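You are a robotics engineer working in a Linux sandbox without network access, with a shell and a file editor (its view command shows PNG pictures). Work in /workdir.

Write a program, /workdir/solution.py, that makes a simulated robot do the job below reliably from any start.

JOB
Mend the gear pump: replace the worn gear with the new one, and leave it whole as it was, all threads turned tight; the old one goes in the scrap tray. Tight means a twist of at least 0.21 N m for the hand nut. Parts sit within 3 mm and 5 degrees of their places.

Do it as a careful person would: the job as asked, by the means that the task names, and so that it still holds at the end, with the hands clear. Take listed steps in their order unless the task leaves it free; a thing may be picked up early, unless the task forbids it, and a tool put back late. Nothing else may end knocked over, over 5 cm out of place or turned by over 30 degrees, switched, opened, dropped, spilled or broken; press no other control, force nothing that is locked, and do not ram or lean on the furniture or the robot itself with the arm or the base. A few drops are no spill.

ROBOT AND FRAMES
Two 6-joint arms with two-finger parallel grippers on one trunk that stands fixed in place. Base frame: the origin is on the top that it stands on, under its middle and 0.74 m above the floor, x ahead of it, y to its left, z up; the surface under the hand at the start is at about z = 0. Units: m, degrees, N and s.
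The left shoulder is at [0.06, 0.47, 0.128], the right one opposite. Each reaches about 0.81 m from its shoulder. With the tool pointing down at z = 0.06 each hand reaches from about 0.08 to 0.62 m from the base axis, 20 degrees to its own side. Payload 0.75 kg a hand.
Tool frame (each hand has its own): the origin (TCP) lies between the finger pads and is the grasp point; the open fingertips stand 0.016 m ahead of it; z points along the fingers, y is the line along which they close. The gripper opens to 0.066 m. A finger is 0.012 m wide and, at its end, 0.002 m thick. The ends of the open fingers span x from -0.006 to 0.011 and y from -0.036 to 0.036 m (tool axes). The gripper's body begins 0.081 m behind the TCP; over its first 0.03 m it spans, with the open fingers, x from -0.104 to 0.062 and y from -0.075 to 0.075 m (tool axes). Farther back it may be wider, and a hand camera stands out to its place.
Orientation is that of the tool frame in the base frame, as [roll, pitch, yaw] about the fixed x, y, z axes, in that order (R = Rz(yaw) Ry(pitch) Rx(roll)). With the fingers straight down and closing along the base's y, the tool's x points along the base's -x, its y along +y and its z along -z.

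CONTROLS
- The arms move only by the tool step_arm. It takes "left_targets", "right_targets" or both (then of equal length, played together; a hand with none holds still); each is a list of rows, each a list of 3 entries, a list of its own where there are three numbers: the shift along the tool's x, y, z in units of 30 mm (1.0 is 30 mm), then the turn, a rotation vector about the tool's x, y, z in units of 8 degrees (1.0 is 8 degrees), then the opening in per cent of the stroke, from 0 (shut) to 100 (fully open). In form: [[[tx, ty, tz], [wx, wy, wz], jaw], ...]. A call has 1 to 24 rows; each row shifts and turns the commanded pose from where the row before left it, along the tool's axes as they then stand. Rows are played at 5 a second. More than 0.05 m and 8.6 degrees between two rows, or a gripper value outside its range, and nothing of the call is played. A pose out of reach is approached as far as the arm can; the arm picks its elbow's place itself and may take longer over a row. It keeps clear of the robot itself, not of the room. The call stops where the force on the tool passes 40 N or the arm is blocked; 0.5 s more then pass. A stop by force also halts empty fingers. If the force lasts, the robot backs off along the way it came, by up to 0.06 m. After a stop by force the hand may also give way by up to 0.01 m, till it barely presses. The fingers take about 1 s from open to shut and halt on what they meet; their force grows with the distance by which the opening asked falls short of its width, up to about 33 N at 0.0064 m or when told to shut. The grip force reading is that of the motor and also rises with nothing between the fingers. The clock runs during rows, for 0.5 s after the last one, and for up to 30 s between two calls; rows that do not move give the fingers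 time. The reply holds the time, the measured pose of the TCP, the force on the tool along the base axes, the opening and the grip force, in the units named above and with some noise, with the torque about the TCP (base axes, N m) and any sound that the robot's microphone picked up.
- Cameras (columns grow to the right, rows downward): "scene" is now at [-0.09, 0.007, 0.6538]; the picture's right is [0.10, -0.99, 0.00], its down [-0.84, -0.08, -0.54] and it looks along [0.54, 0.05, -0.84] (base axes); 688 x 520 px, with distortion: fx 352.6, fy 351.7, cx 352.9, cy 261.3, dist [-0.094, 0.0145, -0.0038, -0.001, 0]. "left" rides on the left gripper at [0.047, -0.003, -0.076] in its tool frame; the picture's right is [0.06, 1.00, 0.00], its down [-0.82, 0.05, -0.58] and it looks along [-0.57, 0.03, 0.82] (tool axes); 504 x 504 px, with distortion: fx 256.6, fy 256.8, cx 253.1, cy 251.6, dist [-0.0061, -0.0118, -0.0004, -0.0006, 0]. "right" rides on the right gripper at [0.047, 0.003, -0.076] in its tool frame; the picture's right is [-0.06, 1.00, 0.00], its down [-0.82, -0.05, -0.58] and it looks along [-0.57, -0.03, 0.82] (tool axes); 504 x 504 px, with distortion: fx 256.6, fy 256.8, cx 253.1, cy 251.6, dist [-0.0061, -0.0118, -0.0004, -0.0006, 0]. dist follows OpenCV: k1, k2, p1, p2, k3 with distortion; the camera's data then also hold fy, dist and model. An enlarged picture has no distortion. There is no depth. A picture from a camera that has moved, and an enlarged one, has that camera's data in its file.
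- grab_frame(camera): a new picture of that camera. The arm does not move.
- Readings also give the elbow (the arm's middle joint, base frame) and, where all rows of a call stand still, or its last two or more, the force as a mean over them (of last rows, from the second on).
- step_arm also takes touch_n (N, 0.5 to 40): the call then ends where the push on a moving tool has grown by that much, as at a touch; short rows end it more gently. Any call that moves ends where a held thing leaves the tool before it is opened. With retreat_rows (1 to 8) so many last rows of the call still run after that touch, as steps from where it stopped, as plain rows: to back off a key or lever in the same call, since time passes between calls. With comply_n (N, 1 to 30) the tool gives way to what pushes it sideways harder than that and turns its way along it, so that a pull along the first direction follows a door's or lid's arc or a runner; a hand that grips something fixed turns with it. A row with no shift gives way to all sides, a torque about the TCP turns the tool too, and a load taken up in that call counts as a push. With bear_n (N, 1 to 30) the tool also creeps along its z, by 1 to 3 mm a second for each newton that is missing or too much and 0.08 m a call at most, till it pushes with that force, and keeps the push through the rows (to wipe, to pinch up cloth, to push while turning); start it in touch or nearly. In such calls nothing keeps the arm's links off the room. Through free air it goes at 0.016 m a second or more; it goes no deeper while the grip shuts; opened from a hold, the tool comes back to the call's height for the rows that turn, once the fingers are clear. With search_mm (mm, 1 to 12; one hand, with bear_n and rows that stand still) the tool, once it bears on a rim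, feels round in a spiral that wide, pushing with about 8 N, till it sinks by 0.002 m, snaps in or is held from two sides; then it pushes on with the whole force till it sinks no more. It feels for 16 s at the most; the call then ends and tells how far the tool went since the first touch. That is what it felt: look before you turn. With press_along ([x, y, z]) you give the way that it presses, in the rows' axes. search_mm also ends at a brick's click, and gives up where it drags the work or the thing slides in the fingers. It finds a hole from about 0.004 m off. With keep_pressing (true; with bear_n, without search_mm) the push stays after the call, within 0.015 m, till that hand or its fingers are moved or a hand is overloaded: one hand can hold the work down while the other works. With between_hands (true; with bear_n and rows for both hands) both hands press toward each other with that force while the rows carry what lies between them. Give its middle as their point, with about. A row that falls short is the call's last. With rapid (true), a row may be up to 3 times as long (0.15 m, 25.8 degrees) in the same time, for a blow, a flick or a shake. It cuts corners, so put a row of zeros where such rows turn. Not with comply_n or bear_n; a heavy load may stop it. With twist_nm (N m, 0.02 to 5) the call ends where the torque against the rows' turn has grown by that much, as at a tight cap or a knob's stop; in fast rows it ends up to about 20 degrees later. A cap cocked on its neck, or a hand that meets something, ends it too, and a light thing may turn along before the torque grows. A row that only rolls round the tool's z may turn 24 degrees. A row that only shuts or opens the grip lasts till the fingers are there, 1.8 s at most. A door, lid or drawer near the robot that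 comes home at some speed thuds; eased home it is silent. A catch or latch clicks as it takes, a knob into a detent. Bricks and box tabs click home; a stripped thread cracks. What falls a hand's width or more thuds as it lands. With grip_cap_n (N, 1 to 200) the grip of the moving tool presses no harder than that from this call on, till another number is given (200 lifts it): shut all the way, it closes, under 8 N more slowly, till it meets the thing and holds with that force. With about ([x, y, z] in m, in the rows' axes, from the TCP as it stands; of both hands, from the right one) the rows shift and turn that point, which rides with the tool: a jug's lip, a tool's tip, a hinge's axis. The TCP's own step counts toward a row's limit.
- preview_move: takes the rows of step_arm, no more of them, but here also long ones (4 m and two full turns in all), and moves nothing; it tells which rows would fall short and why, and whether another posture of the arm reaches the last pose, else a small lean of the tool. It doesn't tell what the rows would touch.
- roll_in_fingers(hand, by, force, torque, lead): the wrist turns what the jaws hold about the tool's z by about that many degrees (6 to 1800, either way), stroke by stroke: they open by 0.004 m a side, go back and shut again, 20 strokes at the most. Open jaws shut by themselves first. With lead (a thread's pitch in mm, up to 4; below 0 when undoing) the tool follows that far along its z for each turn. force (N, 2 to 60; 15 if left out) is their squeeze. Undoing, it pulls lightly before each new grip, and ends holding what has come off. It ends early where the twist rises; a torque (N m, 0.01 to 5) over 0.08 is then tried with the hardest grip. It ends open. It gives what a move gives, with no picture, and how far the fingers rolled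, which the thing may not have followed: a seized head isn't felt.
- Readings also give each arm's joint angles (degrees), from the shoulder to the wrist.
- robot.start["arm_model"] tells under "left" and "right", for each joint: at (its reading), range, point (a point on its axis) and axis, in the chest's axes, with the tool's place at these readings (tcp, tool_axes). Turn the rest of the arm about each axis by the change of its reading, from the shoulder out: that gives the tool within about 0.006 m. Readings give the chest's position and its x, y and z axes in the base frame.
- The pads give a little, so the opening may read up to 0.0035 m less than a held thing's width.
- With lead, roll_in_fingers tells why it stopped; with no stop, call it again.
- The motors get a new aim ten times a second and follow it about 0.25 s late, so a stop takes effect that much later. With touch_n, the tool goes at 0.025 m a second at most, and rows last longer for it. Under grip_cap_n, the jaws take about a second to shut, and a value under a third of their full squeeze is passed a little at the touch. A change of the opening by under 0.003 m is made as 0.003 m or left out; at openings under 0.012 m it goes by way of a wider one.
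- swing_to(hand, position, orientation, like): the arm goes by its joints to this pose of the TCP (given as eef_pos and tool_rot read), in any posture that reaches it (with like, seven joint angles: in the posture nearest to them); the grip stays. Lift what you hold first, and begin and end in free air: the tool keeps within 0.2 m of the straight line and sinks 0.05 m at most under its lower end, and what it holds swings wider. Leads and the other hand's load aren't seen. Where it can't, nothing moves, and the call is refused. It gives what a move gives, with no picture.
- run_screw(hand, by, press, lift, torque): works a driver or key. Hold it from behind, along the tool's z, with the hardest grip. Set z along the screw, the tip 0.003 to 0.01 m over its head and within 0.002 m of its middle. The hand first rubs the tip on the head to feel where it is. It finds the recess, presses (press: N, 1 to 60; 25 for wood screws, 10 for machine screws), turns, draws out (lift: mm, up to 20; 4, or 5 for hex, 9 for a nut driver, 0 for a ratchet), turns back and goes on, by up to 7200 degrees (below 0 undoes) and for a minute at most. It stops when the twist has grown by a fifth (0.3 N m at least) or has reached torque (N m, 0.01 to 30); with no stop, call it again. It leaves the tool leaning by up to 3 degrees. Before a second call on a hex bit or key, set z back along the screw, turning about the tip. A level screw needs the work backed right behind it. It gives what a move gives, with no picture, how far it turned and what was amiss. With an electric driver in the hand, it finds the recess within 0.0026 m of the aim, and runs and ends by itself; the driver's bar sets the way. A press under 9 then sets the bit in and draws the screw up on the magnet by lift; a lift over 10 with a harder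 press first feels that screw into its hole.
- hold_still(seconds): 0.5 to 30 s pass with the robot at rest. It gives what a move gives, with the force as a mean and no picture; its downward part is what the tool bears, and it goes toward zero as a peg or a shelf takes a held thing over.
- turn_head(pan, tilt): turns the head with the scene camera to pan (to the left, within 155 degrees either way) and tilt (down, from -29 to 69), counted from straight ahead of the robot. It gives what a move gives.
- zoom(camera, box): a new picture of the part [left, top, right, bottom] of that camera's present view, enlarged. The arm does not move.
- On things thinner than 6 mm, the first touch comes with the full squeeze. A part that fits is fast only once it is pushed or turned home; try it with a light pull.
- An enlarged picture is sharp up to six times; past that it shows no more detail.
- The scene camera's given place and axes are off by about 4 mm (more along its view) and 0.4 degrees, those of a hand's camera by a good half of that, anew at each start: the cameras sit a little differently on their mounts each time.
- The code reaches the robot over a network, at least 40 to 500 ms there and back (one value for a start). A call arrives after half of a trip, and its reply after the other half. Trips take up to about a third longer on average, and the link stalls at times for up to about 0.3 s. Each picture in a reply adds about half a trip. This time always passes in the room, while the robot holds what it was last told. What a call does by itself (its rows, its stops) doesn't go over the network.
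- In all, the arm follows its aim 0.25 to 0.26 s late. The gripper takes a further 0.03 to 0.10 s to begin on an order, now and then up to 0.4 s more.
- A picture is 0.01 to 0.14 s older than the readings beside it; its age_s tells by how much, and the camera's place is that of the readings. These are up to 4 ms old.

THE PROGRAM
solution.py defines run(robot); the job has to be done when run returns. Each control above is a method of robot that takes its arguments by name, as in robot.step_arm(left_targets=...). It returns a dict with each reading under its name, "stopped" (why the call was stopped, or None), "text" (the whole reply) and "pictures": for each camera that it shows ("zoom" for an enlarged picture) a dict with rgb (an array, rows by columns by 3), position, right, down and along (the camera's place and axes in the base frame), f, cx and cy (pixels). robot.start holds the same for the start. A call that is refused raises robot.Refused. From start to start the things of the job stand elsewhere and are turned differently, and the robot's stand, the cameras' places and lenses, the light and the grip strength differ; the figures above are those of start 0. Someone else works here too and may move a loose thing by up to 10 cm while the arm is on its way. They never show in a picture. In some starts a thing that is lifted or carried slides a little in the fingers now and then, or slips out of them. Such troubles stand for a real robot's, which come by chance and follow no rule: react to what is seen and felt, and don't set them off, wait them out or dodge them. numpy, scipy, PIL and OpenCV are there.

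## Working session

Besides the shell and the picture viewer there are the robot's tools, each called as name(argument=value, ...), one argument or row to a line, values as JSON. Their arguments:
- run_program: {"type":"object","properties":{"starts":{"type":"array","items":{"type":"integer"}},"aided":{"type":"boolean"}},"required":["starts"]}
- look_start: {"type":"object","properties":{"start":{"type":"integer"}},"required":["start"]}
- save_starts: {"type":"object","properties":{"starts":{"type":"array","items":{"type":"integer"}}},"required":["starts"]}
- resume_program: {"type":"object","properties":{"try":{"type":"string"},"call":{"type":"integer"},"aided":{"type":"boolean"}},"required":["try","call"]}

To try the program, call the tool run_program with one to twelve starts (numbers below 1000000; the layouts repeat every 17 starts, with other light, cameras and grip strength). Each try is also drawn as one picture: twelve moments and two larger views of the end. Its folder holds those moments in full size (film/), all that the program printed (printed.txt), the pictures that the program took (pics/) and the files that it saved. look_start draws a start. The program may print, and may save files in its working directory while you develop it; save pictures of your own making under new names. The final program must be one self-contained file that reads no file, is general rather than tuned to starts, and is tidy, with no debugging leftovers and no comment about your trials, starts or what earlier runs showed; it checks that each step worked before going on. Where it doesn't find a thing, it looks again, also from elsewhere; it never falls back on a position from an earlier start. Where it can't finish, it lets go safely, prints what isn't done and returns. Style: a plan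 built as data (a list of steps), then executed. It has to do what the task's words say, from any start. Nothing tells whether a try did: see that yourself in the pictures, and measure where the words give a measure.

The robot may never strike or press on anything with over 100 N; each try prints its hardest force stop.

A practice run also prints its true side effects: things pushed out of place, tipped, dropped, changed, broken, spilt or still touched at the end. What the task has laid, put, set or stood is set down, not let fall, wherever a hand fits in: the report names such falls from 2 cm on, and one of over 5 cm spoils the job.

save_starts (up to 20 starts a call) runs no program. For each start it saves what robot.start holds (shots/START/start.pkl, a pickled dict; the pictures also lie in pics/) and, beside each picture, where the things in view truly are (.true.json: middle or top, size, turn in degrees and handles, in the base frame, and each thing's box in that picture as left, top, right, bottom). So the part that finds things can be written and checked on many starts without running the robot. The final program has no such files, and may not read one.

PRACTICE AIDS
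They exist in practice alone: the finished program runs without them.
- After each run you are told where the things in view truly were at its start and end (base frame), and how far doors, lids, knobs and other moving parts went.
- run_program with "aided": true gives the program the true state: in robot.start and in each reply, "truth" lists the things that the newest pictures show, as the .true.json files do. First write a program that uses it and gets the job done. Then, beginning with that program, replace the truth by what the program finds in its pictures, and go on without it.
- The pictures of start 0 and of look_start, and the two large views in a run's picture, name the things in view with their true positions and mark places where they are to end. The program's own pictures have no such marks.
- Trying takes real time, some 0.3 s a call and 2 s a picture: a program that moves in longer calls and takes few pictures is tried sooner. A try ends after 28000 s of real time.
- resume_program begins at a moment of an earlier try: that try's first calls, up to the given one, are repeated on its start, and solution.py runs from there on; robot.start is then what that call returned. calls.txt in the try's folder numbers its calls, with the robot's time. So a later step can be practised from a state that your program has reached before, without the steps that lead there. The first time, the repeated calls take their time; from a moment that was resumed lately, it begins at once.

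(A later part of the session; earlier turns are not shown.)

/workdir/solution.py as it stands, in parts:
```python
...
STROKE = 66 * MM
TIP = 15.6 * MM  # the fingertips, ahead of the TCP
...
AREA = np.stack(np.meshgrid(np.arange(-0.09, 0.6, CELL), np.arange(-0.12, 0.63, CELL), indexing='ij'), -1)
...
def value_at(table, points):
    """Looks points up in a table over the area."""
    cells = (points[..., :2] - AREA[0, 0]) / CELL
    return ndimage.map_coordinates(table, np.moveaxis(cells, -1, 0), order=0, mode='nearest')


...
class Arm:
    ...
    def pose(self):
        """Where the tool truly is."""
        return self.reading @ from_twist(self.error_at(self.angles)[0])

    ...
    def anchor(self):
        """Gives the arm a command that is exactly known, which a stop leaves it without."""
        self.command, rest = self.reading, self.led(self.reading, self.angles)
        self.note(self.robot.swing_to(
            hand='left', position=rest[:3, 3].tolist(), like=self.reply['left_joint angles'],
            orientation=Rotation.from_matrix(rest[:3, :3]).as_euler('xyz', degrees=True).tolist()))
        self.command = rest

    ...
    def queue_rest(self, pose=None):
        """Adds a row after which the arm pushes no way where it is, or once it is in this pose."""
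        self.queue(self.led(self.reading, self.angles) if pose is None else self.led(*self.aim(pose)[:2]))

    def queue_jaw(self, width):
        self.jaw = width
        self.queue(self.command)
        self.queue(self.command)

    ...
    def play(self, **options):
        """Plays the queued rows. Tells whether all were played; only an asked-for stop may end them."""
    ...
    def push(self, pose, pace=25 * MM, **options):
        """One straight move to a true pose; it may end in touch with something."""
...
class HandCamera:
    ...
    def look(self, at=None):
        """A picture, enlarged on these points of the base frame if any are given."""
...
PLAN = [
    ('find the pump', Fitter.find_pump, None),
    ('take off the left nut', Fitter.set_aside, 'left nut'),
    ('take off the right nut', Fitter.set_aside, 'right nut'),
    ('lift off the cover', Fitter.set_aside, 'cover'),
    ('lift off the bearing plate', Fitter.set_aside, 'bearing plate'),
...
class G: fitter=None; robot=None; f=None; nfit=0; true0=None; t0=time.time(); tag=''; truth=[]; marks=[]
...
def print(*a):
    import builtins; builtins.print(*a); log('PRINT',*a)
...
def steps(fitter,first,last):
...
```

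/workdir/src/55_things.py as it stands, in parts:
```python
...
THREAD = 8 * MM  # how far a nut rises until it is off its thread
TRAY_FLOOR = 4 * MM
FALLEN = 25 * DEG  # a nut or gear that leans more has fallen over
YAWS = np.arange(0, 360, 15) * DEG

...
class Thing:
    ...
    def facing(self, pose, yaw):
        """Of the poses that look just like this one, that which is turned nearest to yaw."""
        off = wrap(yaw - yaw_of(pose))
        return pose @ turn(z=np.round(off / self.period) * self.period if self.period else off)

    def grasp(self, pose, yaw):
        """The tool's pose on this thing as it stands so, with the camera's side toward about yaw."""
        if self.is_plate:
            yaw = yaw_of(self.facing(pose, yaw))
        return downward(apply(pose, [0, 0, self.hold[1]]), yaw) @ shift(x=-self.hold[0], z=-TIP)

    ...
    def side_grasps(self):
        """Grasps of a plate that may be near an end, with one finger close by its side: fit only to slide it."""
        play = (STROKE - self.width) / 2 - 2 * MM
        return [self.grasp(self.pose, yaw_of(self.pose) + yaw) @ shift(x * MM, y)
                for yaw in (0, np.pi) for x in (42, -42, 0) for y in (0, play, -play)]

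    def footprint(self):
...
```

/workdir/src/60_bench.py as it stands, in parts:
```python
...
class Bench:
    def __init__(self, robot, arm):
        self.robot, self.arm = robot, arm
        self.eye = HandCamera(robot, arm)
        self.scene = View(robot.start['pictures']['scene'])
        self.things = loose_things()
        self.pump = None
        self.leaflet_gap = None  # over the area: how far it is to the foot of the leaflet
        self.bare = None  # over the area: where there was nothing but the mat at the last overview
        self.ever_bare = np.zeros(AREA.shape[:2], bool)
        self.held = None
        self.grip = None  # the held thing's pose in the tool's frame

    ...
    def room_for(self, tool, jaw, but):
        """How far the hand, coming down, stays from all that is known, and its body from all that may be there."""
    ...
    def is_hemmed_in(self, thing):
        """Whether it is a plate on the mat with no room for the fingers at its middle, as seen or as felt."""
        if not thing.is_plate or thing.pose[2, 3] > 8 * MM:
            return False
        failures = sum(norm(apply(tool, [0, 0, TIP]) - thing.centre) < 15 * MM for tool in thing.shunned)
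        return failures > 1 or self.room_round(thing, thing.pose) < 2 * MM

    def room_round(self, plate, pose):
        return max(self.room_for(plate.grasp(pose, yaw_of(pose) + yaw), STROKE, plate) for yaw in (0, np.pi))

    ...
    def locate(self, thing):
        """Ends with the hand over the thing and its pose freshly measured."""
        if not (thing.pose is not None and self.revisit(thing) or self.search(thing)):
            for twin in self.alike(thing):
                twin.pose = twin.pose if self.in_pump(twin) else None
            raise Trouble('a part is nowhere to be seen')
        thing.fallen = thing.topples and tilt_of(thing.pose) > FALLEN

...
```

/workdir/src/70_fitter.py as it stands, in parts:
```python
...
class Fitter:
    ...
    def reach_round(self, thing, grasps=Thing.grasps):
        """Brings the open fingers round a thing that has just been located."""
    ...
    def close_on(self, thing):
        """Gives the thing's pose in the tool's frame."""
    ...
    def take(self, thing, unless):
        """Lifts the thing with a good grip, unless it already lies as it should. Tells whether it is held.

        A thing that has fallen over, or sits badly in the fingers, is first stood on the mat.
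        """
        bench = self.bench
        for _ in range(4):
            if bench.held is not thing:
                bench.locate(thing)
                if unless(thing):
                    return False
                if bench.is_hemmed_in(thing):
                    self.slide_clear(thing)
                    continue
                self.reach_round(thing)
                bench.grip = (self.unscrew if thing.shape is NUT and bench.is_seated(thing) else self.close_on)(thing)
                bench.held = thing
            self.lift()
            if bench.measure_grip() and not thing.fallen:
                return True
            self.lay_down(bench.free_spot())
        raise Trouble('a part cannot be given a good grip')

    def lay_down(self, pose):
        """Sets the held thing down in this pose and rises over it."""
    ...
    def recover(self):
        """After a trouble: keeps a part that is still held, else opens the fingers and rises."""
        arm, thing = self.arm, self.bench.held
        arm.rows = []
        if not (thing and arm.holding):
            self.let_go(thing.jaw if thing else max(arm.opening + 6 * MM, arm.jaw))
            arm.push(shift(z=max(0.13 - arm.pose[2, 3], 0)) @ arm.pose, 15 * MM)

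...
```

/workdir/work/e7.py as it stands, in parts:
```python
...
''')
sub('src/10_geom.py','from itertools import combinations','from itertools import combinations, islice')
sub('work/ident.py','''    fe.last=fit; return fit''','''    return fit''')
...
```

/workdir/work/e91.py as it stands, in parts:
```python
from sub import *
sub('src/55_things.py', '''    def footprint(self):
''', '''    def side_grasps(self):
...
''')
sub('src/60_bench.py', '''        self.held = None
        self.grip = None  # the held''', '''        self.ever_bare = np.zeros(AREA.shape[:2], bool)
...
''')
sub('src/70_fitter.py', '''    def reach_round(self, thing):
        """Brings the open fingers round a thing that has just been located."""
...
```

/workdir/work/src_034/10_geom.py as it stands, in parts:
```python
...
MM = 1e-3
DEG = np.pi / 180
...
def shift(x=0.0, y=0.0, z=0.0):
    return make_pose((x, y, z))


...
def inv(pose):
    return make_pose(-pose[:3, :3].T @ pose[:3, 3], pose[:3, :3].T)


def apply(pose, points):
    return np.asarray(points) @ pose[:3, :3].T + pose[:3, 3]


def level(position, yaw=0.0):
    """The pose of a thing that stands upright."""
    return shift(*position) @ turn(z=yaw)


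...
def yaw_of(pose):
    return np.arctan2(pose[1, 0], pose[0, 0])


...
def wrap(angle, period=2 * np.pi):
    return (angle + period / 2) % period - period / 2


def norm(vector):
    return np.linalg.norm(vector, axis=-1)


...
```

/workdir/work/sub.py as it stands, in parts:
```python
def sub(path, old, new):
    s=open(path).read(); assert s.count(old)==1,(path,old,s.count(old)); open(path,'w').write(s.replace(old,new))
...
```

run_program(
  starts=[79,85,86,87,88,89,90,91,92,93,94,95],
  aided=true,
)

```text
start 79: the program ran to its end; ended at 705 s after 458 calls; force stops 0; side effects: none; picture: runs/037_start79/film.png
truly, at the start (base frame, m): new gear middle [0.352, 0.363, 0.025], turned -134.0 degrees; wear plate middle [0.26, 0.272, 0.052], turned -90.0 degrees; bearing plate middle [0.26, 0.272, 0.061], turned -90.0 degrees; pump cover middle [0.26, 0.272, 0.077], turned -90.0 degrees; hand nut middle [0.26, 0.318, 0.084], turned -90.0 degrees; hand nut middle [0.26, 0.226, 0.084], turned -90.0 degrees; scrap tray top [0.235, 0.084, 0.004], turned -59.0 degrees; stirrer gland middle [0.262, -0.669, 0.077], turned -90.0 degrees; stem thermometer middle [0.2, -0.669, 0.049], turned -90.0 degrees; leaflet middle [0.539, -0.308, 0.133], turned -90.0 degrees; paddle stirrer middle [0.475, -0.765, 0.09], turned -90.0 degrees; scrap tray middle [0.235, 0.084, 0.018], turned -59.0 degrees
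truly, at the end (base frame, m): new gear middle [0.26, 0.256, 0.04], turned -108.0 degrees; wear plate middle [0.261, 0.271, 0.052], turned -90.0 degrees; bearing plate middle [0.26, 0.271, 0.061], turned -90.0 degrees; pump cover middle [0.261, 0.272, 0.077], turned -90.0 degrees; hand nut middle [0.26, 0.318, 0.084], turned -172.0 degrees; hand nut middle [0.26, 0.226, 0.084], turned 3.0 degrees; worn gear middle [0.235, 0.086, 0.029], turned -86.0 degrees; scrap tray top [0.235, 0.084, 0.004], turned -59.0 degrees; scrap tray middle [0.235, 0.084, 0.018], turned -59.0 degrees; centring ring middle [0.226, -0.052, 0.007], turned -90.0 degrees; centring ring middle [0.298, -0.052, 0.007], turned -90.0 degrees; centring ring middle [0.37, -0.052, 0.007], turned -90.0 degrees; hose nozzle middle [0.24, -0.122, 0.024], turned -90.0 degrees; vent plug middle [0.315, -0.118, 0.024], turned -90.0 degrees; stirrer gland middle [0.262, -0.669, 0.077], turned -90.0 degrees; leaflet middle [0.529, 0.142, 0.133], turned -86.0 degrees
ckpts 1@12 2@51 3@92 4@113 5@135 6@156 7@163 8@191 9@221 10@249 11@276 12@304 13@366 14@427 15@450 16@455 17@458 real 904

start 85: the program ran to its end; ended at 800 s after 467 calls; force stops 0; side effects: none; picture: runs/037_start85/film.png
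truly, at the start (base frame, m): new gear middle [0.191, 0.278, 0.025], turned -36.0 degrees; wear plate middle [0.26, 0.272, 0.052], turned -90.0 degrees; bearing plate middle [0.26, 0.272, 0.061], turned -90.0 degrees; pump cover middle [0.26, 0.272, 0.077], turned -90.0 degrees; hand nut middle [0.26, 0.318, 0.084], turned -90.0 degrees; hand nut middle [0.26, 0.226, 0.084], turned -90.0 degrees; scrap tray top [0.206, 0.076, 0.004], turned -100.0 degrees; stirrer gland middle [0.262, -0.669, 0.077], turned -90.0 degrees; stem thermometer middle [0.2, -0.669, 0.049], turned -90.0 degrees; leaflet middle [0.539, -0.308, 0.133], turned -90.0 degrees; leaflet middle [0.556, 0.26, 0.133], turned -84.0 degrees; scrap tray middle [0.206, 0.076, 0.018], turned -100.0 degrees
truly, at the end (base frame, m): new gear middle [0.26, 0.256, 0.04], turned 36.0 degrees; wear plate middle [0.261, 0.271, 0.052], turned -90.0 degrees; bearing plate middle [0.261, 0.271, 0.061], turned -90.0 degrees; pump cover middle [0.261, 0.271, 0.077], turned -90.0 degrees; hand nut middle [0.26, 0.318, 0.084], turned -171.0 degrees; hand nut middle [0.26, 0.226, 0.084], turned -7.0 degrees; worn gear middle [0.208, 0.078, 0.029], turned -87.0 degrees; scrap tray top [0.206, 0.076, 0.004], turned -100.0 degrees; scrap tray middle [0.206, 0.076, 0.018], turned -100.0 degrees; centring ring middle [0.226, -0.052, 0.007], turned -90.0 degrees; centring ring middle [0.298, -0.052, 0.007], turned -90.0 degrees; hose nozzle middle [0.24, -0.122, 0.024], turned -90.0 degrees; vent plug middle [0.315, -0.118, 0.024], turned -90.0 degrees; centring ring middle [0.37, -0.052, 0.007], turned -90.0 degrees; stirrer gland middle [0.262, -0.669, 0.077], turned -90.0 degrees; stem thermometer middle [0.2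, -0.669, 0.049], turned -90.0 degrees
put back the cover: a part is no longer where it was
ckpts 1@12 2@56 3@93 4@114 5@135 6@157 7@164 8@189 9@217 10@243 11@270 12@307 13@375 14@439 15@459 16@464 17@467 real 1041

start 86: the program ran to its end; ended at 770 s after 441 calls; force stops 0; side effects: none; picture: runs/037_start86/film.png
truly, at the start (base frame, m): new gear middle [0.371, 0.276, 0.025], turned -87.0 degrees; wear plate middle [0.26, 0.272, 0.052], turned -90.0 degrees; bearing plate middle [0.26, 0.272, 0.061], turned -90.0 degrees; pump cover middle [0.26, 0.272, 0.077], turned -90.0 degrees; hand nut middle [0.26, 0.318, 0.084], turned -90.0 degrees; hand nut middle [0.26, 0.226, 0.084], turned -90.0 degrees; scrap tray top [0.163, 0.066, 0.004], turned -101.0 degrees; stirrer gland middle [0.262, -0.669, 0.077], turned -90.0 degrees; stem thermometer middle [0.2, -0.669, 0.049], turned -90.0 degrees; leaflet middle [0.548, 0.195, 0.133], turned -102.0 degrees; leaflet middle [0.539, -0.308, 0.133], turned -90.0 degrees; paddle stirrer middle [0.475, -0.765, 0.09], turned -90.0 degrees
truly, at the end (base frame, m): new gear middle [0.26, 0.256, 0.04], turned -72.0 degrees; wear plate middle [0.261, 0.272, 0.052], turned -90.0 degrees; bearing plate middle [0.26, 0.272, 0.061], turned -90.0 degrees; pump cover middle [0.261, 0.271, 0.076], turned -90.0 degrees; hand nut middle [0.26, 0.318, 0.083], turned 173.0 degrees; hand nut middle [0.26, 0.226, 0.083], turned -1.0 degrees; worn gear middle [0.164, 0.069, 0.029], turned -87.0 degrees; scrap tray top [0.163, 0.066, 0.004], turned -101.0 degrees; scrap tray middle [0.163, 0.066, 0.018], turned -101.0 degrees; centring ring middle [0.226, -0.052, 0.007], turned -90.0 degrees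; centring ring middle [0.298, -0.052, 0.007], turned -90.0 degrees; hose nozzle middle [0.24, -0.122, 0.024], turned -90.0 degrees; stirrer gland middle [0.262, -0.669, 0.077], turned -90.0 degrees; vent plug middle [0.315, -0.118, 0.024], turned -90.0 degrees; stem thermometer middle [0.2, -0.669, 0.049], turned -90.0 degrees; centring ring middle [0.37, -0.052, 0.007], turned -90.0 degrees
ckpts 1@12 2@52 3@91 4@112 5@133 6@154 7@161 8@188 9@216 10@241 11@269 12@296 13@356 14@416 15@433 16@438 17@441 real 953

start 87: the program ran to its end; ended at 834 s after 441 calls; force stops 0; side effects: none; picture: runs/037_start87/film.png
truly, at the start (base frame, m): new gear middle [0.375, 0.333, 0.025], turned 86.0 degrees; wear plate middle [0.26, 0.222, 0.052], turned -90.0 degrees; bearing plate middle [0.26, 0.222, 0.061], turned -90.0 degrees; pump cover middle [0.26, 0.222, 0.077], turned -90.0 degrees; hand nut middle [0.26, 0.268, 0.084], turned -90.0 degrees; hand nut middle [0.26, 0.176, 0.084], turned -90.0 degrees; scrap tray top [0.232, 0.017, 0.004], turned -76.0 degrees; leaflet middle [0.539, -0.358, 0.133], turned -90.0 degrees; stirrer gland middle [0.262, -0.719, 0.077], turned -90.0 degrees; stem thermometer middle [0.2, -0.719, 0.049], turned -90.0 degrees; thermometer pocket middle [0.138, -0.719, 0.05], turned -90.0 degrees; vent plug middle [0.315, -0.168, 0.024], turned -90.0 degrees; hose nozzle middle [0.24, -0.172, 0.024], turned -90.0 degrees; vacuum sensor middle [0.39, -0.172, 0.026], turned -90.0 degrees; leaflet middle [0.566, 0.221, 0.133], turned -97.0 degrees
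truly, at the end (base frame, m): new gear middle [0.26, 0.206, 0.04], turned 108.0 degrees; wear plate middle [0.26, 0.222, 0.052], turned -90.0 degrees; bearing plate middle [0.26, 0.222, 0.061], turned -90.0 degrees; pump cover middle [0.261, 0.221, 0.077], turned -90.0 degrees; hand nut middle [0.26, 0.268, 0.084], turned -173.0 degrees; hand nut middle [0.26, 0.176, 0.084], turned 42.0 degrees; worn gear middle [0.232, 0.018, 0.029], turned -87.0 degrees; scrap tray top [0.232, 0.017, 0.004], turned -76.0 degrees; scrap tray middle [0.232, 0.017, 0.018], turned -76.0 degrees; centring ring middle [0.226, -0.102, 0.007], turned -90.0 degrees; centring ring middle [0.298, -0.102, 0.007], turned -90.0 degrees; hose nozzle middle [0.24, -0.172, 0.024], turned -90.0 degrees; centring ring middle [0.37, -0.102, 0.007], turned -90.0 degrees; vent plug middle [0.315, -0.168, 0.024], turned -90.0 degrees; vacuum sensor middle [0.39, -0.172, 0.026], turned -90.0 degrees; stirrer gland middle [0.262, -0.719, 0.077], turned -90.0 degrees
ckpts 1@12 2@49 3@88 4@109 5@132 6@153 7@160 8@184 9@214 10@241 11@266 12@292 13@351 14@416 15@433 16@438 17@441 real 1020

start 88: the program ran to its end; ended at 809 s after 452 calls; force stops 0; side effects: none; picture: runs/037_start88/film.png
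truly, at the start (base frame, m): new gear middle [0.355, 0.317, 0.025], turned 89.0 degrees; wear plate middle [0.26, 0.272, 0.052], turned -90.0 degrees; bearing plate middle [0.26, 0.272, 0.061], turned -90.0 degrees; pump cover middle [0.26, 0.272, 0.077], turned -90.0 degrees; hand nut middle [0.26, 0.318, 0.084], turned -90.0 degrees; hand nut middle [0.26, 0.226, 0.084], turned -90.0 degrees; scrap tray top [0.357, 0.085, 0.004], turned -101.0 degrees; stirrer gland middle [0.262, -0.669, 0.077], turned -90.0 degrees; stem thermometer middle [0.2, -0.669, 0.049], turned -90.0 degrees; leaflet middle [0.539, -0.308, 0.133], turned -90.0 degrees; leaflet middle [0.556, 0.274, 0.133], turned -93.0 degrees
truly, at the end (base frame, m): new gear middle [0.26, 0.257, 0.04], turned 108.0 degrees; wear plate middle [0.259, 0.272, 0.052], turned -90.0 degrees; bearing plate middle [0.259, 0.273, 0.061], turned -90.0 degrees; pump cover middle [0.26, 0.271, 0.077], turned -90.0 degrees; hand nut middle [0.26, 0.318, 0.084], turned -170.0 degrees; hand nut middle [0.26, 0.226, 0.084], turned 18.0 degrees; worn gear middle [0.355, 0.085, 0.029], turned -87.0 degrees; scrap tray top [0.357, 0.085, 0.004], turned -101.0 degrees; scrap tray middle [0.357, 0.085, 0.018], turned -101.0 degrees; centring ring middle [0.37, -0.052, 0.007], turned -90.0 degrees; centring ring middle [0.298, -0.052, 0.007], turned -90.0 degrees; vacuum sensor middle [0.39, -0.122, 0.026], turned -90.0 degrees; vent plug middle [0.315, -0.118, 0.024], turned -90.0 degrees; centring ring middle [0.226, -0.052, 0.007], turned -90.0 degrees; leaflet middle [0.556, 0.274, 0.133], turned -93.0 degrees; stirrer gland middle [0.262, -0.669, 0.077], turned -90.0 degrees
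ckpts 1@12 2@51 3@88 4@109 5@130 6@151 7@158 8@183 9@212 10@237 11@263 12@289 13@356 14@424 15@444 16@449 17@452 real 1027

start 89: the program ran to its end; ended at 767 s after 464 calls; force stops 0; side effects: none; picture: runs/037_start89/film.png
truly, at the start (base frame, m): new gear middle [0.326, 0.478, 0.025], turned 168.0 degrees; wear plate middle [0.26, 0.322, 0.052], turned -90.0 degrees; bearing plate middle [0.26, 0.322, 0.061], turned -90.0 degrees; pump cover middle [0.26, 0.322, 0.077], turned -90.0 degrees; hand nut middle [0.26, 0.368, 0.084], turned -90.0 degrees; hand nut middle [0.26, 0.276, 0.084], turned -90.0 degrees; scrap tray top [0.222, 0.119, 0.004], turned -58.0 degrees; stirrer gland middle [0.262, -0.619, 0.077], turned -90.0 degrees; stem thermometer middle [0.2, -0.619, 0.049], turned -90.0 degrees; thermometer pocket middle [0.138, -0.619, 0.05], turned -90.0 degrees; leaflet middle [0.564, 0.203, 0.133], turned -85.0 degrees; paddle stirrer middle [0.475, -0.715, 0.09], turned -90.0 degrees; leaflet middle [0.539, -0.258, 0.133], turned -90.0 degrees; scrap tray middle [0.222, 0.119, 0.018], turned -58.0 degrees; head plate middle [0.152, -0.745, 0.022], turned 90.0 degrees
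truly, at the end (base frame, m): new gear middle [0.26, 0.307, 0.04], turned -180.0 degrees; wear plate middle [0.26, 0.321, 0.052], turned -90.0 degrees; bearing plate middle [0.26, 0.323, 0.061], turned -90.0 degrees; pump cover middle [0.261, 0.322, 0.076], turned -90.0 degrees; hand nut middle [0.26, 0.368, 0.083], turned -170.0 degrees; hand nut middle [0.26, 0.276, 0.083], turned 2.0 degrees; worn gear middle [0.221, 0.119, 0.029], turned -86.0 degrees; scrap tray top [0.222, 0.119, 0.004], turned -58.0 degrees; scrap tray middle [0.222, 0.119, 0.018], turned -58.0 degrees; centring ring middle [0.226, -0.002, 0.007], turned -90.0 degrees; centring ring middle [0.298, -0.002, 0.007], turned -90.0 degrees; stirrer gland middle [0.262, -0.619, 0.077], turned -90.0 degrees; hose nozzle middle [0.24, -0.072, 0.024], turned -90.0 degrees; stem thermometer middle [0.2, -0.619, 0.049], turned -90.0 degrees; vent plug middle [0.315, -0.068, 0.024], turned -90.0 degrees; centring ring middle [0.37, -0.002, 0.007], turned -90.0 degrees
screw on the left nut: a part is no longer where it was
ckpts 1@12 2@51 3@88 4@110 5@135 6@157 7@164 8@188 9@218 10@249 11@275 12@304 13@375 14@438 15@456 16@461 17@464 real 994

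start 90: the program ran to its end; ended at 747 s after 463 calls; force stops 0; side effects: none; picture: runs/037_start90/film.png
truly, at the start (base frame, m): new gear middle [0.323, 0.23, 0.025], turned 57.0 degrees; wear plate middle [0.26, 0.272, 0.052], turned -90.0 degrees; bearing plate middle [0.26, 0.272, 0.061], turned -90.0 degrees; pump cover middle [0.26, 0.272, 0.077], turned -90.0 degrees; hand nut middle [0.26, 0.318, 0.084], turned -90.0 degrees; hand nut middle [0.26, 0.226, 0.084], turned -90.0 degrees; scrap tray top [0.239, 0.055, 0.004], turned -83.0 degrees; leaflet middle [0.536, 0.34, 0.133], turned -91.0 degrees; stirrer gland middle [0.262, -0.669, 0.077], turned -90.0 degrees; stem thermometer middle [0.2, -0.669, 0.049], turned -90.0 degrees; leaflet middle [0.539, -0.308, 0.133], turned -90.0 degrees; paddle stirrer middle [0.475, -0.765, 0.09], turned -90.0 degrees
truly, at the end (base frame, m): new gear middle [0.26, 0.256, 0.04], turned 72.0 degrees; wear plate middle [0.26, 0.272, 0.052], turned -90.0 degrees; bearing plate middle [0.26, 0.272, 0.061], turned -90.0 degrees; pump cover middle [0.26, 0.272, 0.077], turned -90.0 degrees; hand nut middle [0.26, 0.318, 0.084], turned 125.0 degrees; hand nut middle [0.26, 0.226, 0.084], turned 8.0 degrees; worn gear middle [0.24, 0.058, 0.029], turned -87.0 degrees; scrap tray top [0.239, 0.055, 0.004], turned -83.0 degrees; scrap tray middle [0.239, 0.055, 0.018], turned -83.0 degrees; centring ring middle [0.226, -0.052, 0.007], turned -90.0 degrees; centring ring middle [0.298, -0.052, 0.007], turned -90.0 degrees; hose nozzle middle [0.24, -0.122, 0.024], turned -90.0 degrees; centring ring middle [0.37, -0.052, 0.007], turned -90.0 degrees; vent plug middle [0.315, -0.118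, 0.024], turned -90.0 degrees; vacuum sensor middle [0.39, -0.122, 0.026], turned -90.0 degrees; stirrer gland middle [0.262, -0.669, 0.077], turned -90.0 degrees
ckpts 1@12 2@48 3@84 4@106 5@128 6@152 7@159 8@184 9@212 10@238 11@267 12@298 13@362 14@429 15@455 16@460 17@463 real 977

start 91: the program ran to its end; ended at 777 s after 447 calls; force stops 0; side effects: none; picture: runs/037_start91/film.png
truly, at the start (base frame, m): new gear middle [0.346, 0.195, 0.025], turned -98.0 degrees; wear plate middle [0.26, 0.272, 0.052], turned -90.0 degrees; bearing plate middle [0.26, 0.272, 0.061], turned -90.0 degrees; pump cover middle [0.26, 0.272, 0.077], turned -90.0 degrees; hand nut middle [0.26, 0.318, 0.084], turned -90.0 degrees; hand nut middle [0.26, 0.226, 0.084], turned -90.0 degrees; scrap tray top [0.217, 0.099, 0.004], turned -107.0 degrees; stirrer gland middle [0.262, -0.669, 0.077], turned -90.0 degrees; stem thermometer middle [0.2, -0.669, 0.049], turned -90.0 degrees; leaflet middle [0.496, 0.29, 0.133], turned -91.0 degrees; thermometer pocket middle [0.138, -0.669, 0.05], turned -90.0 degrees; leaflet middle [0.539, -0.308, 0.133], turned -90.0 degrees; paddle stirrer middle [0.475, -0.765, 0.09], turned -90.0 degrees; scrap tray middle [0.217, 0.099, 0.018], turned -107.0 degrees
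truly, at the end (base frame, m): new gear middle [0.26, 0.257, 0.04], turned 0.0 degrees; wear plate middle [0.26, 0.272, 0.052], turned -90.0 degrees; bearing plate middle [0.259, 0.272, 0.061], turned -90.0 degrees; pump cover middle [0.26, 0.272, 0.077], turned -90.0 degrees; hand nut middle [0.26, 0.318, 0.084], turned 124.0 degrees; hand nut middle [0.26, 0.226, 0.084], turned 23.0 degrees; worn gear middle [0.218, 0.102, 0.029], turned -87.0 degrees; scrap tray top [0.217, 0.099, 0.004], turned -107.0 degrees; scrap tray middle [0.217, 0.099, 0.018], turned -107.0 degrees; centring ring middle [0.226, -0.052, 0.007], turned -90.0 degrees; centring ring middle [0.298, -0.052, 0.007], turned -90.0 degrees; hose nozzle middle [0.24, -0.122, 0.024], turned -90.0 degrees; centring ring middle [0.37, -0.052, 0.007], turned -90.0 degrees; stirrer gland middle [0.262, -0.669, 0.077], turned -90.0 degrees; vent plug middle [0.315, -0.118, 0.024], turned -90.0 degrees; stem thermometer middle [0.2, -0.669, 0.049], turned -90.0 degrees
ckpts 1@12 2@49 3@86 4@107 5@129 6@153 7@160 8@184 9@214 10@238 11@263 12@291 13@353 14@419 15@439 16@444 17@447 real 989

start 92: the program ran to its end; ended at 708 s after 447 calls; force stops 0; side effects: none; picture: runs/037_start92/film.png
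truly, at the start (base frame, m): new gear middle [0.187, 0.378, 0.025], turned -165.0 degrees; wear plate middle [0.26, 0.272, 0.052], turned -90.0 degrees; bearing plate middle [0.26, 0.272, 0.061], turned -90.0 degrees; pump cover middle [0.26, 0.272, 0.077], turned -90.0 degrees; hand nut middle [0.26, 0.318, 0.084], turned -90.0 degrees; hand nut middle [0.26, 0.226, 0.084], turned -90.0 degrees; scrap tray top [0.155, 0.102, 0.004], turned -121.0 degrees; stirrer gland middle [0.262, -0.669, 0.077], turned -90.0 degrees; stem thermometer middle [0.2, -0.669, 0.049], turned -90.0 degrees; leaflet middle [0.539, -0.308, 0.133], turned -90.0 degrees; paddle stirrer middle [0.475, -0.765, 0.09], turned -90.0 degrees; scrap tray middle [0.155, 0.102, 0.018], turned -121.0 degrees
truly, at the end (base frame, m): new gear middle [0.26, 0.257, 0.04], turned 180.0 degrees; wear plate middle [0.26, 0.272, 0.052], turned -90.0 degrees; bearing plate middle [0.26, 0.272, 0.061], turned -90.0 degrees; pump cover middle [0.261, 0.272, 0.077], turned -90.0 degrees; hand nut middle [0.26, 0.318, 0.084], turned -171.0 degrees; hand nut middle [0.26, 0.226, 0.084], turned 21.0 degrees; worn gear middle [0.156, 0.103, 0.029], turned -72.0 degrees; scrap tray top [0.155, 0.102, 0.004], turned -121.0 degrees; scrap tray middle [0.155, 0.102, 0.018], turned -121.0 degrees; centring ring middle [0.226, -0.052, 0.007], turned -90.0 degrees; centring ring middle [0.298, -0.052, 0.007], turned -90.0 degrees; stirrer gland middle [0.262, -0.669, 0.077], turned -90.0 degrees; hose nozzle middle [0.24, -0.122, 0.024], turned -90.0 degrees; stem thermometer middle [0.2, -0.669, 0.049], turned -90.0 degrees; vent plug middle [0.315, -0.118, 0.024], turned -90.0 degrees; centring ring middle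 [0.37, -0.052, 0.007], turned -90.0 degrees
ckpts 1@12 2@49 3@90 4@111 5@134 6@155 7@162 8@186 9@216 10@243 11@268 12@294 13@356 14@417 15@439 16@444 17@447 real 925

start 93: the program ran to its end; ended at 760 s after 439 calls; force stops 0; side effects: none; picture: runs/037_start93/film.png
truly, at the start (base frame, m): new gear middle [0.369, 0.367, 0.025], turned -126.0 degrees; wear plate middle [0.26, 0.272, 0.052], turned -90.0 degrees; bearing plate middle [0.26, 0.272, 0.061], turned -90.0 degrees; pump cover middle [0.26, 0.272, 0.077], turned -90.0 degrees; hand nut middle [0.26, 0.318, 0.084], turned -90.0 degrees; hand nut middle [0.26, 0.226, 0.084], turned -90.0 degrees; scrap tray top [0.174, 0.094, 0.004], turned -63.0 degrees; stirrer gland middle [0.262, -0.669, 0.077], turned -90.0 degrees; stem thermometer middle [0.2, -0.669, 0.049], turned -90.0 degrees; leaflet middle [0.539, -0.308, 0.133], turned -90.0 degrees; leaflet middle [0.574, 0.209, 0.133], turned -99.0 degrees; paddle stirrer middle [0.475, -0.765, 0.09], turned -90.0 degrees
truly, at the end (base frame, m): new gear middle [0.26, 0.256, 0.04], turned -108.0 degrees; wear plate middle [0.261, 0.272, 0.052], turned -90.0 degrees; bearing plate middle [0.261, 0.272, 0.061], turned -90.0 degrees; pump cover middle [0.26, 0.272, 0.076], turned -90.0 degrees; hand nut middle [0.26, 0.318, 0.083], turned 113.0 degrees; hand nut middle [0.26, 0.226, 0.083], turned -1.0 degrees; worn gear middle [0.176, 0.095, 0.029], turned -87.0 degrees; scrap tray top [0.174, 0.094, 0.004], turned -63.0 degrees; scrap tray middle [0.174, 0.094, 0.018], turned -63.0 degrees; centring ring middle [0.226, -0.052, 0.007], turned -90.0 degrees; centring ring middle [0.298, -0.052, 0.007], turned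 -90.0 degrees; hose nozzle middle [0.24, -0.122, 0.024], turned -90.0 degrees; stirrer gland middle [0.262, -0.669, 0.077], turned -90.0 degrees; stem thermometer middle [0.2, -0.669, 0.049], turned -90.0 degrees; vent plug middle [0.315, -0.118, 0.024], turned -90.0 degrees; centring ring middle [0.37, -0.052, 0.007], turned -90.0 degrees
lift off the cover: the fingers hold nothing
lift off the cover: stopped in row 1 (left hand): the held thing left the tool; the commanded pose is now the measured one
ckpts 1@12 2@50 3@87 4@106 5@127 6@148 7@155 8@179 9@205 10@235 11@262 12@291 13@353 14@413 15@431 16@436 17@439 real 960

start 94: the program ran to its end; ended at 694 s after 441 calls; force stops 0; side effects: none; picture: runs/037_start94/film.png
truly, at the start (base frame, m): new gear middle [0.303, 0.414, 0.025], turned 166.0 degrees; wear plate middle [0.26, 0.272, 0.052], turned -90.0 degrees; bearing plate middle [0.26, 0.272, 0.061], turned -90.0 degrees; pump cover middle [0.26, 0.272, 0.077], turned -90.0 degrees; hand nut middle [0.26, 0.318, 0.084], turned -90.0 degrees; hand nut middle [0.26, 0.226, 0.084], turned -90.0 degrees; scrap tray top [0.214, 0.071, 0.004], turned -124.0 degrees; leaflet middle [0.524, 0.283, 0.133], turned -89.0 degrees; stirrer gland middle [0.262, -0.669, 0.077], turned -90.0 degrees; stem thermometer middle [0.2, -0.669, 0.049], turned -90.0 degrees; leaflet middle [0.539, -0.308, 0.133], turned -90.0 degrees; paddle stirrer middle [0.475, -0.765, 0.09], turned -90.0 degrees; scrap tray middle [0.214, 0.071, 0.018], turned -124.0 degrees
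truly, at the end (base frame, m): new gear middle [0.26, 0.257, 0.04], turned 178.0 degrees; wear plate middle [0.26, 0.272, 0.052], turned -91.0 degrees; bearing plate middle [0.26, 0.272, 0.061], turned -90.0 degrees; pump cover middle [0.26, 0.271, 0.076], turned -90.0 degrees; hand nut middle [0.26, 0.318, 0.083], turned 164.0 degrees; hand nut middle [0.26, 0.226, 0.083], turned 3.0 degrees; worn gear middle [0.215, 0.069, 0.029], turned -87.0 degrees; scrap tray top [0.214, 0.071, 0.004], turned -124.0 degrees; scrap tray middle [0.214, 0.071, 0.018], turned -124.0 degrees; centring ring middle [0.226, -0.052, 0.007], turned -90.0 degrees; centring ring middle [0.298, -0.052, 0.007], turned -90.0 degrees; hose nozzle middle [0.24, -0.122, 0.024], turned -90.0 degrees; vent plug middle [0.315, -0.118, 0.024], turned -90.0 degrees; centring ring middle [0.37, -0.052, 0.007], turned -90.0 degrees; stirrer gland middle [0.262, -0.669, 0.077], turned -90.0 degrees; stem thermometer middle [0.2, -0.669, 0.049], turned -90.0 degrees
ckpts 1@12 2@49 3@86 4@107 5@130 6@151 7@158 8@182 9@212 10@238 11@264 12@291 13@353 14@414 15@433 16@438 17@441 real 911

start 95: the program ran to its end; ended at 758 s after 459 calls; force stops 0; side effects: none; picture: runs/037_start95/film.png
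truly, at the start (base frame, m): new gear middle [0.207, 0.463, 0.025], turned 67.0 degrees; wear plate middle [0.26, 0.272, 0.052], turned -90.0 degrees; bearing plate middle [0.26, 0.272, 0.061], turned -90.0 degrees; pump cover middle [0.26, 0.272, 0.077], turned -90.0 degrees; hand nut middle [0.26, 0.318, 0.084], turned -90.0 degrees; hand nut middle [0.26, 0.226, 0.084], turned -90.0 degrees; scrap tray top [0.178, 0.065, 0.004], turned -76.0 degrees; stirrer gland middle [0.262, -0.669, 0.077], turned -90.0 degrees; stem thermometer middle [0.2, -0.669, 0.049], turned -90.0 degrees; leaflet middle [0.539, -0.308, 0.133], turned -90.0 degrees; leaflet middle [0.561, 0.157, 0.133], turned -108.0 degrees
truly, at the end (base frame, m): new gear middle [0.26, 0.256, 0.04], turned -35.0 degrees; wear plate middle [0.26, 0.272, 0.052], turned -90.0 degrees; bearing plate middle [0.261, 0.271, 0.061], turned -90.0 degrees; pump cover middle [0.261, 0.271, 0.077], turned -90.0 degrees; hand nut middle [0.26, 0.318, 0.084], turned 175.0 degrees; hand nut middle [0.26, 0.226, 0.084], turned 41.0 degrees; worn gear middle [0.179, 0.066, 0.029], turned -86.0 degrees; scrap tray top [0.178, 0.065, 0.004], turned -76.0 degrees; scrap tray middle [0.178, 0.065, 0.018], turned -76.0 degrees; centring ring middle [0.226, -0.052, 0.007], turned -90.0 degrees; centring ring middle [0.298, -0.052, 0.007], turned -90.0 degrees; hose nozzle middle [0.24, -0.122, 0.024], turned -90.0 degrees; vent plug middle [0.315, -0.118, 0.024], turned -90.0 degrees; stirrer gland middle [0.262, -0.669, 0.077], turned -90.0 degrees; centring ring middle [0.37, -0.052, 0.007], turned -90.0 degrees; stem thermometer middle [0.2, -0.669, 0.049], turned -90.0 degrees
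ckpts 1@12 2@51 3@91 4@115 5@139 6@160 7@167 8@191 9@220 10@247 11@276 12@303 13@368 14@433 15@451 16@456 17@459 real 949
```

```bash
cd /workdir; grep -c "slide_clear" runs/037_*/calls.log | tr '\n' ' '; echo; cat work/tight.sh; work/tight.sh 037_ | cut -c1-170; for s in 85 89 93; do echo == $s; grep -n "PRINT" runs/037_start$s/calls.log | head -3| cut -c1-120; done
```

```text
runs/037_start79/calls.log:0 runs/037_start85/calls.log:0 runs/037_start86/calls.log:0 runs/037_start87/calls.log:0 runs/037_start88/calls.log:0 runs/037_start89/calls.log:0 runs/037_start90/calls.log:0 runs/037_start91/calls.log:0 runs/037_start92/calls.log:0 runs/037_start93/calls.log:0 runs/037_start94/calls.log:0 runs/037_start95/calls.log:0 
#!/bin/bash
# tight.sh RUN: per step, the (wrist angle : torque) of each turning call that is not a full stroke
python3 - "$1" <<'P'
import re,sys,glob
for d in sorted(glob.glob('/workdir/runs/'+sys.argv[1].replace('_','_start' if sys.argv[1][-1]!='_' else '_')+'*')):
    L=open(d+'/calls.log').read().split('\n'); out=''; step=-1; strokes=0
    for i,l in enumerate(L):
        if l.startswith('====='):
            step=int(l.split()[1])
            if 12<=step<=14: out+='\n  %d: '%step
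        if 12<=step<=14 and l=='  > regrip': out+='|'
        if 12<=step<=14 and l=='  > turn_nut' and i+2<len(L):
            m=re.search(r'M \[\s*(\S+)\s+(\S+)\s+(\S+)\s*\] open (\S+).*q5 (\S+)',L[i+2])
            if m and ('STOP' in L[i+3] or float(m[3])>.13): out+='%s%.0f:%d '%('S' if 'STOP' in L[i+3] else '',float(m[5]),100*float(m[3]))
    print(d.split('/')[-1],out)
P
037_start79 
  12: |||||||S-30:-35 -31:43 -32:47 
  13: ||162:14 |||||S-51:-52 -52:46 -53:43 
  14: |164:39 161:39 158:27 156:22 154:31 151:38 149:52 148:56 
037_start85 
  12: |||||||S-25:-52 -26:36 -28:46 -29:47 
  13: |||||||S-45:-20 -46:24 -49:27 -51:23 -54:32 -56:37 -58:39 -60:48 -62:43 
  14: |163:39 160:20 158:25 156:30 153:44 152:46 
037_start86 
  12: |||||||S-47:-41 -47:44 -48:52 
  13: |||||||S-56:-55 -57:31 -59:43 -60:43 
  14: |164:31 162:51 161:55 
037_start87 
  12: |||||||S-48:-43 -48:35 -50:56 -52:48 
  13: |||||||S-30:-53 -31:25 -32:48 -34:42 
  14: |163:35 161:56 160:62 
037_start88 
  12: |162:14 ||||||S-27:-40 -28:45 -28:49 
  13: |||||||S-51:-19 -52:24 -54:31 -57:24 -59:37 -62:48 -63:39 -65:47 -66:47 
  14: |162:33 160:25 157:23 155:32 153:47 152:52 
037_start89 
  12: |||||||S-34:-39 -35:45 -36:43 
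  13: |||||||S-54:-47 -56:40 -57:48 -58:65 
  14: |164:44 162:41 
037_start90 
  12: |||||||S-92:-47 -93:44 -94:50 
  13: |||||||S-45:-53 -46:31 -48:42 -49:53 
  14: |163:37 161:45 160:37 157:14 154:20 152:31 150:44 149:39 146:48 145:43 
037_start91 
  12: |||||||S-88:-33 -89:45 -90:45 
  13: |||||||S-41:-17 -42:18 -45:21 -47:24 -50:31 -52:36 -54:51 -55:47 
  14: |163:35 161:38 158:28 156:24 154:48 153:54 
037_start92 
  12: |||||||S-26:-52 -27:39 -29:49 -30:51 
  13: |||||||163:15 S-30:-59 -31:26 -33:49 -33:48 
  14: |164:34 161:33 158:15 156:23 154:42 153:45 
037_start93 
  12: |||||||S-105:-41 -106:49 -107:48 
  13: |||||||S-57:-47 -58:36 -60:50 -61:63 
  14: |164:36 162:46 161:51 
037_start94 
  12: |||||||S-49:-52 -50:32 -53:43 -54:43 
  13: |||||||S-71:-22 -72:26 -74:31 -76:49 -78:37 -80:47 -81:43 
  14: |163:26 161:26 159:40 156:55 156:56 
037_start95 
  12: |||||||162:14 S-44:-36 -44:55 -44:70 
  13: |||162:17 ||||163:15 S-39:-57 -40:28 -42:43 -43:52 
  14: |164:60 163:56 
== 85
902:PRINT put back the cover: a part is no longer where it was
1536:PRINT ckpts 1@12 2@56 3@93 4@114 5@135 6@157 7@164 8@189 9@217 10@243 11@270 12@307 13@375 14@439 15@459 16@464 17@
== 89
1011:PRINT screw on the left nut: a part is no longer where it was
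1529:PRINT ckpts 1@12 2@51 3@88 4@110 5@135 6@157 7@164 8@188 9@218 10@249 11@275 12@304 13@375 14@438 15@456 16@461 17@
== 93
323:PRINT lift off the cover: the fingers hold nothing
331:PRINT lift off the cover: stopped in row 1 (left hand): the held thing left the tool; the commanded pose is now the 
1456:PRINT ckpts 1@12 2@50 3@87 4@106 5@127 6@148 7@155 8@179 9@205 10@235 11@262 12@291 13@353 14@413 15@431 16@436 17@
```

```bash
cd /workdir && ./mk && awk 'length>120' solution.py | wc -l; grep -nE "truth|open\(|pickle|imwrite|\.save|import os|time\." solution.py; python3 -m pyflakes solution.py 2>&1 | head; head -30 solution.py; grep -n "#" solution.py | grep -v "# ----" | cut -c1-150
```

```text
1845 solution.py
0
python3.13: No module named pyflakes
from dataclasses import dataclass, field
from itertools import combinations, islice

import cv2
import numpy as np
from scipy import linalg, ndimage
from scipy.spatial.transform import Rotation

MM = 1e-3
DEG = np.pi / 180


# ----------------------------------------------------------------------------
# Poses: 4 x 4 matrices. A twist is a shift followed by a rotation vector.
# ----------------------------------------------------------------------------

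def make_pose(position=(0, 0, 0), axes=np.eye(3)):
    pose = np.eye(4)
    pose[:3, :3], pose[:3, 3] = axes, position
    return pose


def shift(x=0.0, y=0.0, z=0.0):
    return make_pose((x, y, z))


def from_twist(twist):
    return make_pose(twist[:3], Rotation.from_rotvec(twist[3:]).as_matrix())


14:# Poses: 4 x 4 matrices. A twist is a shift followed by a rotation vector.
79:# Solids: they give the edges to look for and tell what they hide.
243:# The shapes of the things, each upright on its own origin with x along its length
247:TIP = 15.6 * MM  # the fingertips, ahead of the TCP
309:# Pictures, and fitting shapes to their edges
375:    pose: np.ndarray         # of the shape, in the camera's frame
376:    support: float           # share of its visible edges that were found
377:    count: int               # number of edge points found
378:    information: np.ndarray  # inverse covariance of a twist in the shape's frame
470:# Colours, each told by how it differs from the mat in the same camera
573:# The arm: its readings are corrected by what its camera sees, and its commands
574:# lead each joint by that joint's friction.
578:JOINT_STIFFNESS = 200  # N m per radian
803:# The hand's camera
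877:# The loose things
881:THREAD = 8 * MM  # how far a nut rises until it is off its thread
883:FALLEN = 25 * DEG  # a nut or gear that leans more has fallen over
891:    size: float              # of its patch of colour
892:    period: float            # the turn after which it looks the same; 0 if it is round
893:    hold: tuple              # how far behind its middle the TCP goes, and how high the fingertips
894:    width: float = 0.0       # between the fingers
896:    entry: float = 0.0       # how far over its home it first meets the pump
897:    rests: tuple = (0,)      # the tilts, in degrees, at which it can be let go
898:    home: np.ndarray = None  # in the pump's frame
899:    pose: np.ndarray = None  # as last known, in the base frame
900:    fallen: bool = False     # when it was last found; it is then taken across its body
901:    shunned: list = field(default_factory=list)  # the tool's poses from which it could not be seen or reached
1028:# The bench: what is known of the things, and the ways to look for them
1031:EASY_YAW = 75 * DEG  # here the gripper's long back points away from the leaflet
1032:OPEN_AIR = np.array([0.23, 0.27])  # here the hand can turn all round without meeting the robot
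1043:        self.leaflet_gap = None  # over the area: how far it is to the foot of the leaflet
1044:        self.bare = None  # over the area: where there was nothing but the mat at the last overview
1047:        self.grip = None  # the held thing's pose in the tool's frame
1171:    # Pictures of the whole area
1258:    # The pump
1301:    # Single things
1488:# The work. Each step goes on from whatever state it finds, so it can be tried again.
1491:SNUG, TIGHT = 0.15, 0.4  # N m as read, which includes the wrist's own friction
1492:FREE_PULL = 19  # N: a nut that takes more to lift is still on its thread
1501:    # Taking hold and letting go
1599:        for _ in range(3):  # a joint's friction can pass for a touch
1614:    # Nuts
1682:    # The other steps
1799:# The plan
```

```bash
cd /workdir && cat > work/e92.py <<'EOF'
from sub import *
sub('src/60_bench.py', '''        """Whether it is a plate on the mat with no room for the fingers at its middle, as seen or as felt."""
''', '''        """Whether it is a plate on the mat that, as seen or as felt, is harder to take at its middle than at an end."""
''')
sub('src/60_bench.py', '''        failures = sum(norm(apply(tool, [0, 0, TIP]) - thing.centre) < 15 * MM for tool in thing.shunned)
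        return failures > 1 or self.room_round(thing, thing.pose) < 2 * MM
''', '''        failed = [np.abs(apply(inv(thing.pose) @ tool, [0, 0, TIP])) for tool in thing.shunned]
        at_middle, at_ends = (sum(norm(tips - [x, 0, 0]) < 15 * MM for tips in failed) for x in (0, PLATE_END))
        cramped = self.room_round(thing, thing.pose) < 2 * MM
        return at_middle - at_ends > (-1 if cramped else 1)
''')
sub('src/55_things.py', '''        return [self.grasp(self.pose, yaw_of(self.pose) + yaw) @ shift(x * MM, y)
                for yaw in (0, np.pi) for x in (42, -42, 0) for y in (0, play, -play)]
''', '''        return [self.grasp(self.pose, yaw_of(self.pose) + yaw) @ shift(x, y)
                for yaw in (0, np.pi) for x in (PLATE_END, -PLATE_END, 0) for y in (0, play, -play)]
''')
sub('src/55_things.py', '''TRAY_FLOOR = 4 * MM
''', '''TRAY_FLOOR = 4 * MM
PLATE_END = 42 * MM  # how far from a plate's middle its sides are still straight under the fingers
''')
sub('src/70_fitter.py', '''        A thing that has fallen over, or sits badly in the fingers, is first stood on the mat.
        """
        bench = self.bench
        for _ in range(4):
''', '''        A hemmed-in plate is first slid clear. What has fallen over, or sits badly in the fingers, is stood on the mat.
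        """
        bench = self.bench
        for attempt in range(4):
''')
sub('src/70_fitter.py', '''                if bench.is_hemmed_in(thing):
''', '''                if attempt < 2 and bench.is_hemmed_in(thing):
''')
sub('src/60_bench.py', '''        self.ever_bare = np.zeros(AREA.shape[:2], bool)
''', '''        self.ever_bare = np.zeros(AREA.shape[:2], bool)  # the same at any overview: nothing fixed stands there
''')
sub('src/10_geom.py', '''from dataclasses import dataclass, field
''', '''"""Mends the gear pump with the left arm: strips it, swaps the worn gear for the new one and closes it again.

Every part is found by fitting its shape to the edges in a picture. The steps are listed in PLAN, at the end.
"""

from dataclasses import dataclass, field
''')
EOF
work/py work/e92.py && ./mk && awk 'length>120' solution.py
python3 - <<'EOF'
import ast,re,collections
src=open('/workdir/solution.py').read(); T=ast.parse(src)
words=collections.Counter(re.findall(r'\w+',src))
for n in ast.walk(T):
    if isinstance(n,(ast.FunctionDef,ast.ClassDef)) and words[n.name]<2: print('unused',n.name)
    if isinstance(n,ast.Name) and isinstance(n.ctx,ast.Store) and words[n.id]<2: print('unused',n.id)
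    if isinstance(n,ast.Attribute) and isinstance(n.ctx,ast.Store) and words[n.attr]<2: print('unused',n.attr)
EOF
cat > work/j12.py <<'EOF'
exec(open('/workdir/work/j11.py').read().split('def job')[0])
def hem_at(fitter,name,wide,tight):
    a=fitter.arm; b=fitter.bench; p=b.things[name]
    fitter.take(p,lambda t:False); fitter.lay_down(p.facing(wide,yaw_of(p.pose))); b.locate(p)
    goal=p.facing(tight,yaw_of(p.pose))
    tools=[p.grasp(p.pose,yaw_of(p.pose)+y)@shift(x*MM) for y in (0,np.pi) for x in (42,-42)]
    k=max(range(4),key=lambda k:min(b.room_for(goal@inv(p.pose)@tools[k],p.width,p),.02)-.003*abs(wrap(yaw_of(tools[k])-np.pi/2)))
    fitter.reach_round(p,lambda t:[t.grasp(t.pose,yaw_of(t.pose)+[0,np.pi][k//2])@shift([42,-42][k%2]*MM)]); g=fitter.close_on(p)
    a.push(goal@inv(g),4*MM,touch_n=25); p.pose=a.pose@g
    a.queue_rest(); a.queue_jaw(p.width+4*MM); a.play(); a.push(shift(z=70*MM)@a.pose,10*MM); a.queue_jaw(STROKE); a.play(); b.eye.look()
    print(' hemmed',name,'call',G.robot.n,[(t['centre'],t['yaw']) for t in G.truth if name.split()[0] in t['name']],'room %.0f'%(b.room_round(p,p.pose)/MM))
def job(fitter,first):
    b=fitter.bench
    if not hasattr(b,'ever_bare'): b.ever_bare=b.bare.copy()
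    fitter.arm.anchor(); tray=b.things['tray'].pose
    tray=b.things['tray'].facing(tray,np.pi/2)
    by_tray=lambda g:tray@shift(30*MM,-(54.8+g+24)*MM,-tray[2,3])
    xs=np.arange(.35,.55,.001); foot=xs[np.argmax(value_at(b.leaflet_gap,np.column_stack([xs,xs*0+.25]))<=0)]; print('foot',foot)
    by_leaf=lambda g:level((foot-(g+25.5)*MM,.25,0),83*DEG)
    by_block=lambda g:b.pump@level((.19,(15+27+g)*-MM,0),0)
    for n,spec in [(9,('wear plate',by_tray(32),by_tray(8))),(10,('bearing plate',by_leaf(55),by_leaf(14))),(11,('cover',by_block(35),by_block(8)))]:
        try: hem_at(fitter,*spec)
        except Trouble as e: print(' injection trouble',e); fitter.recover()
        if not steps(fitter,n,n+1): break
EOF
./mk j12; ls runs/033_start70/pics | head -8
```

```text
1853 solution.py
1995 solution.py
000_left.json
000_left.png
000_right.json
000_right.png
000_scene.json
000_scene.png
003_scene.json
003_scene.png
```

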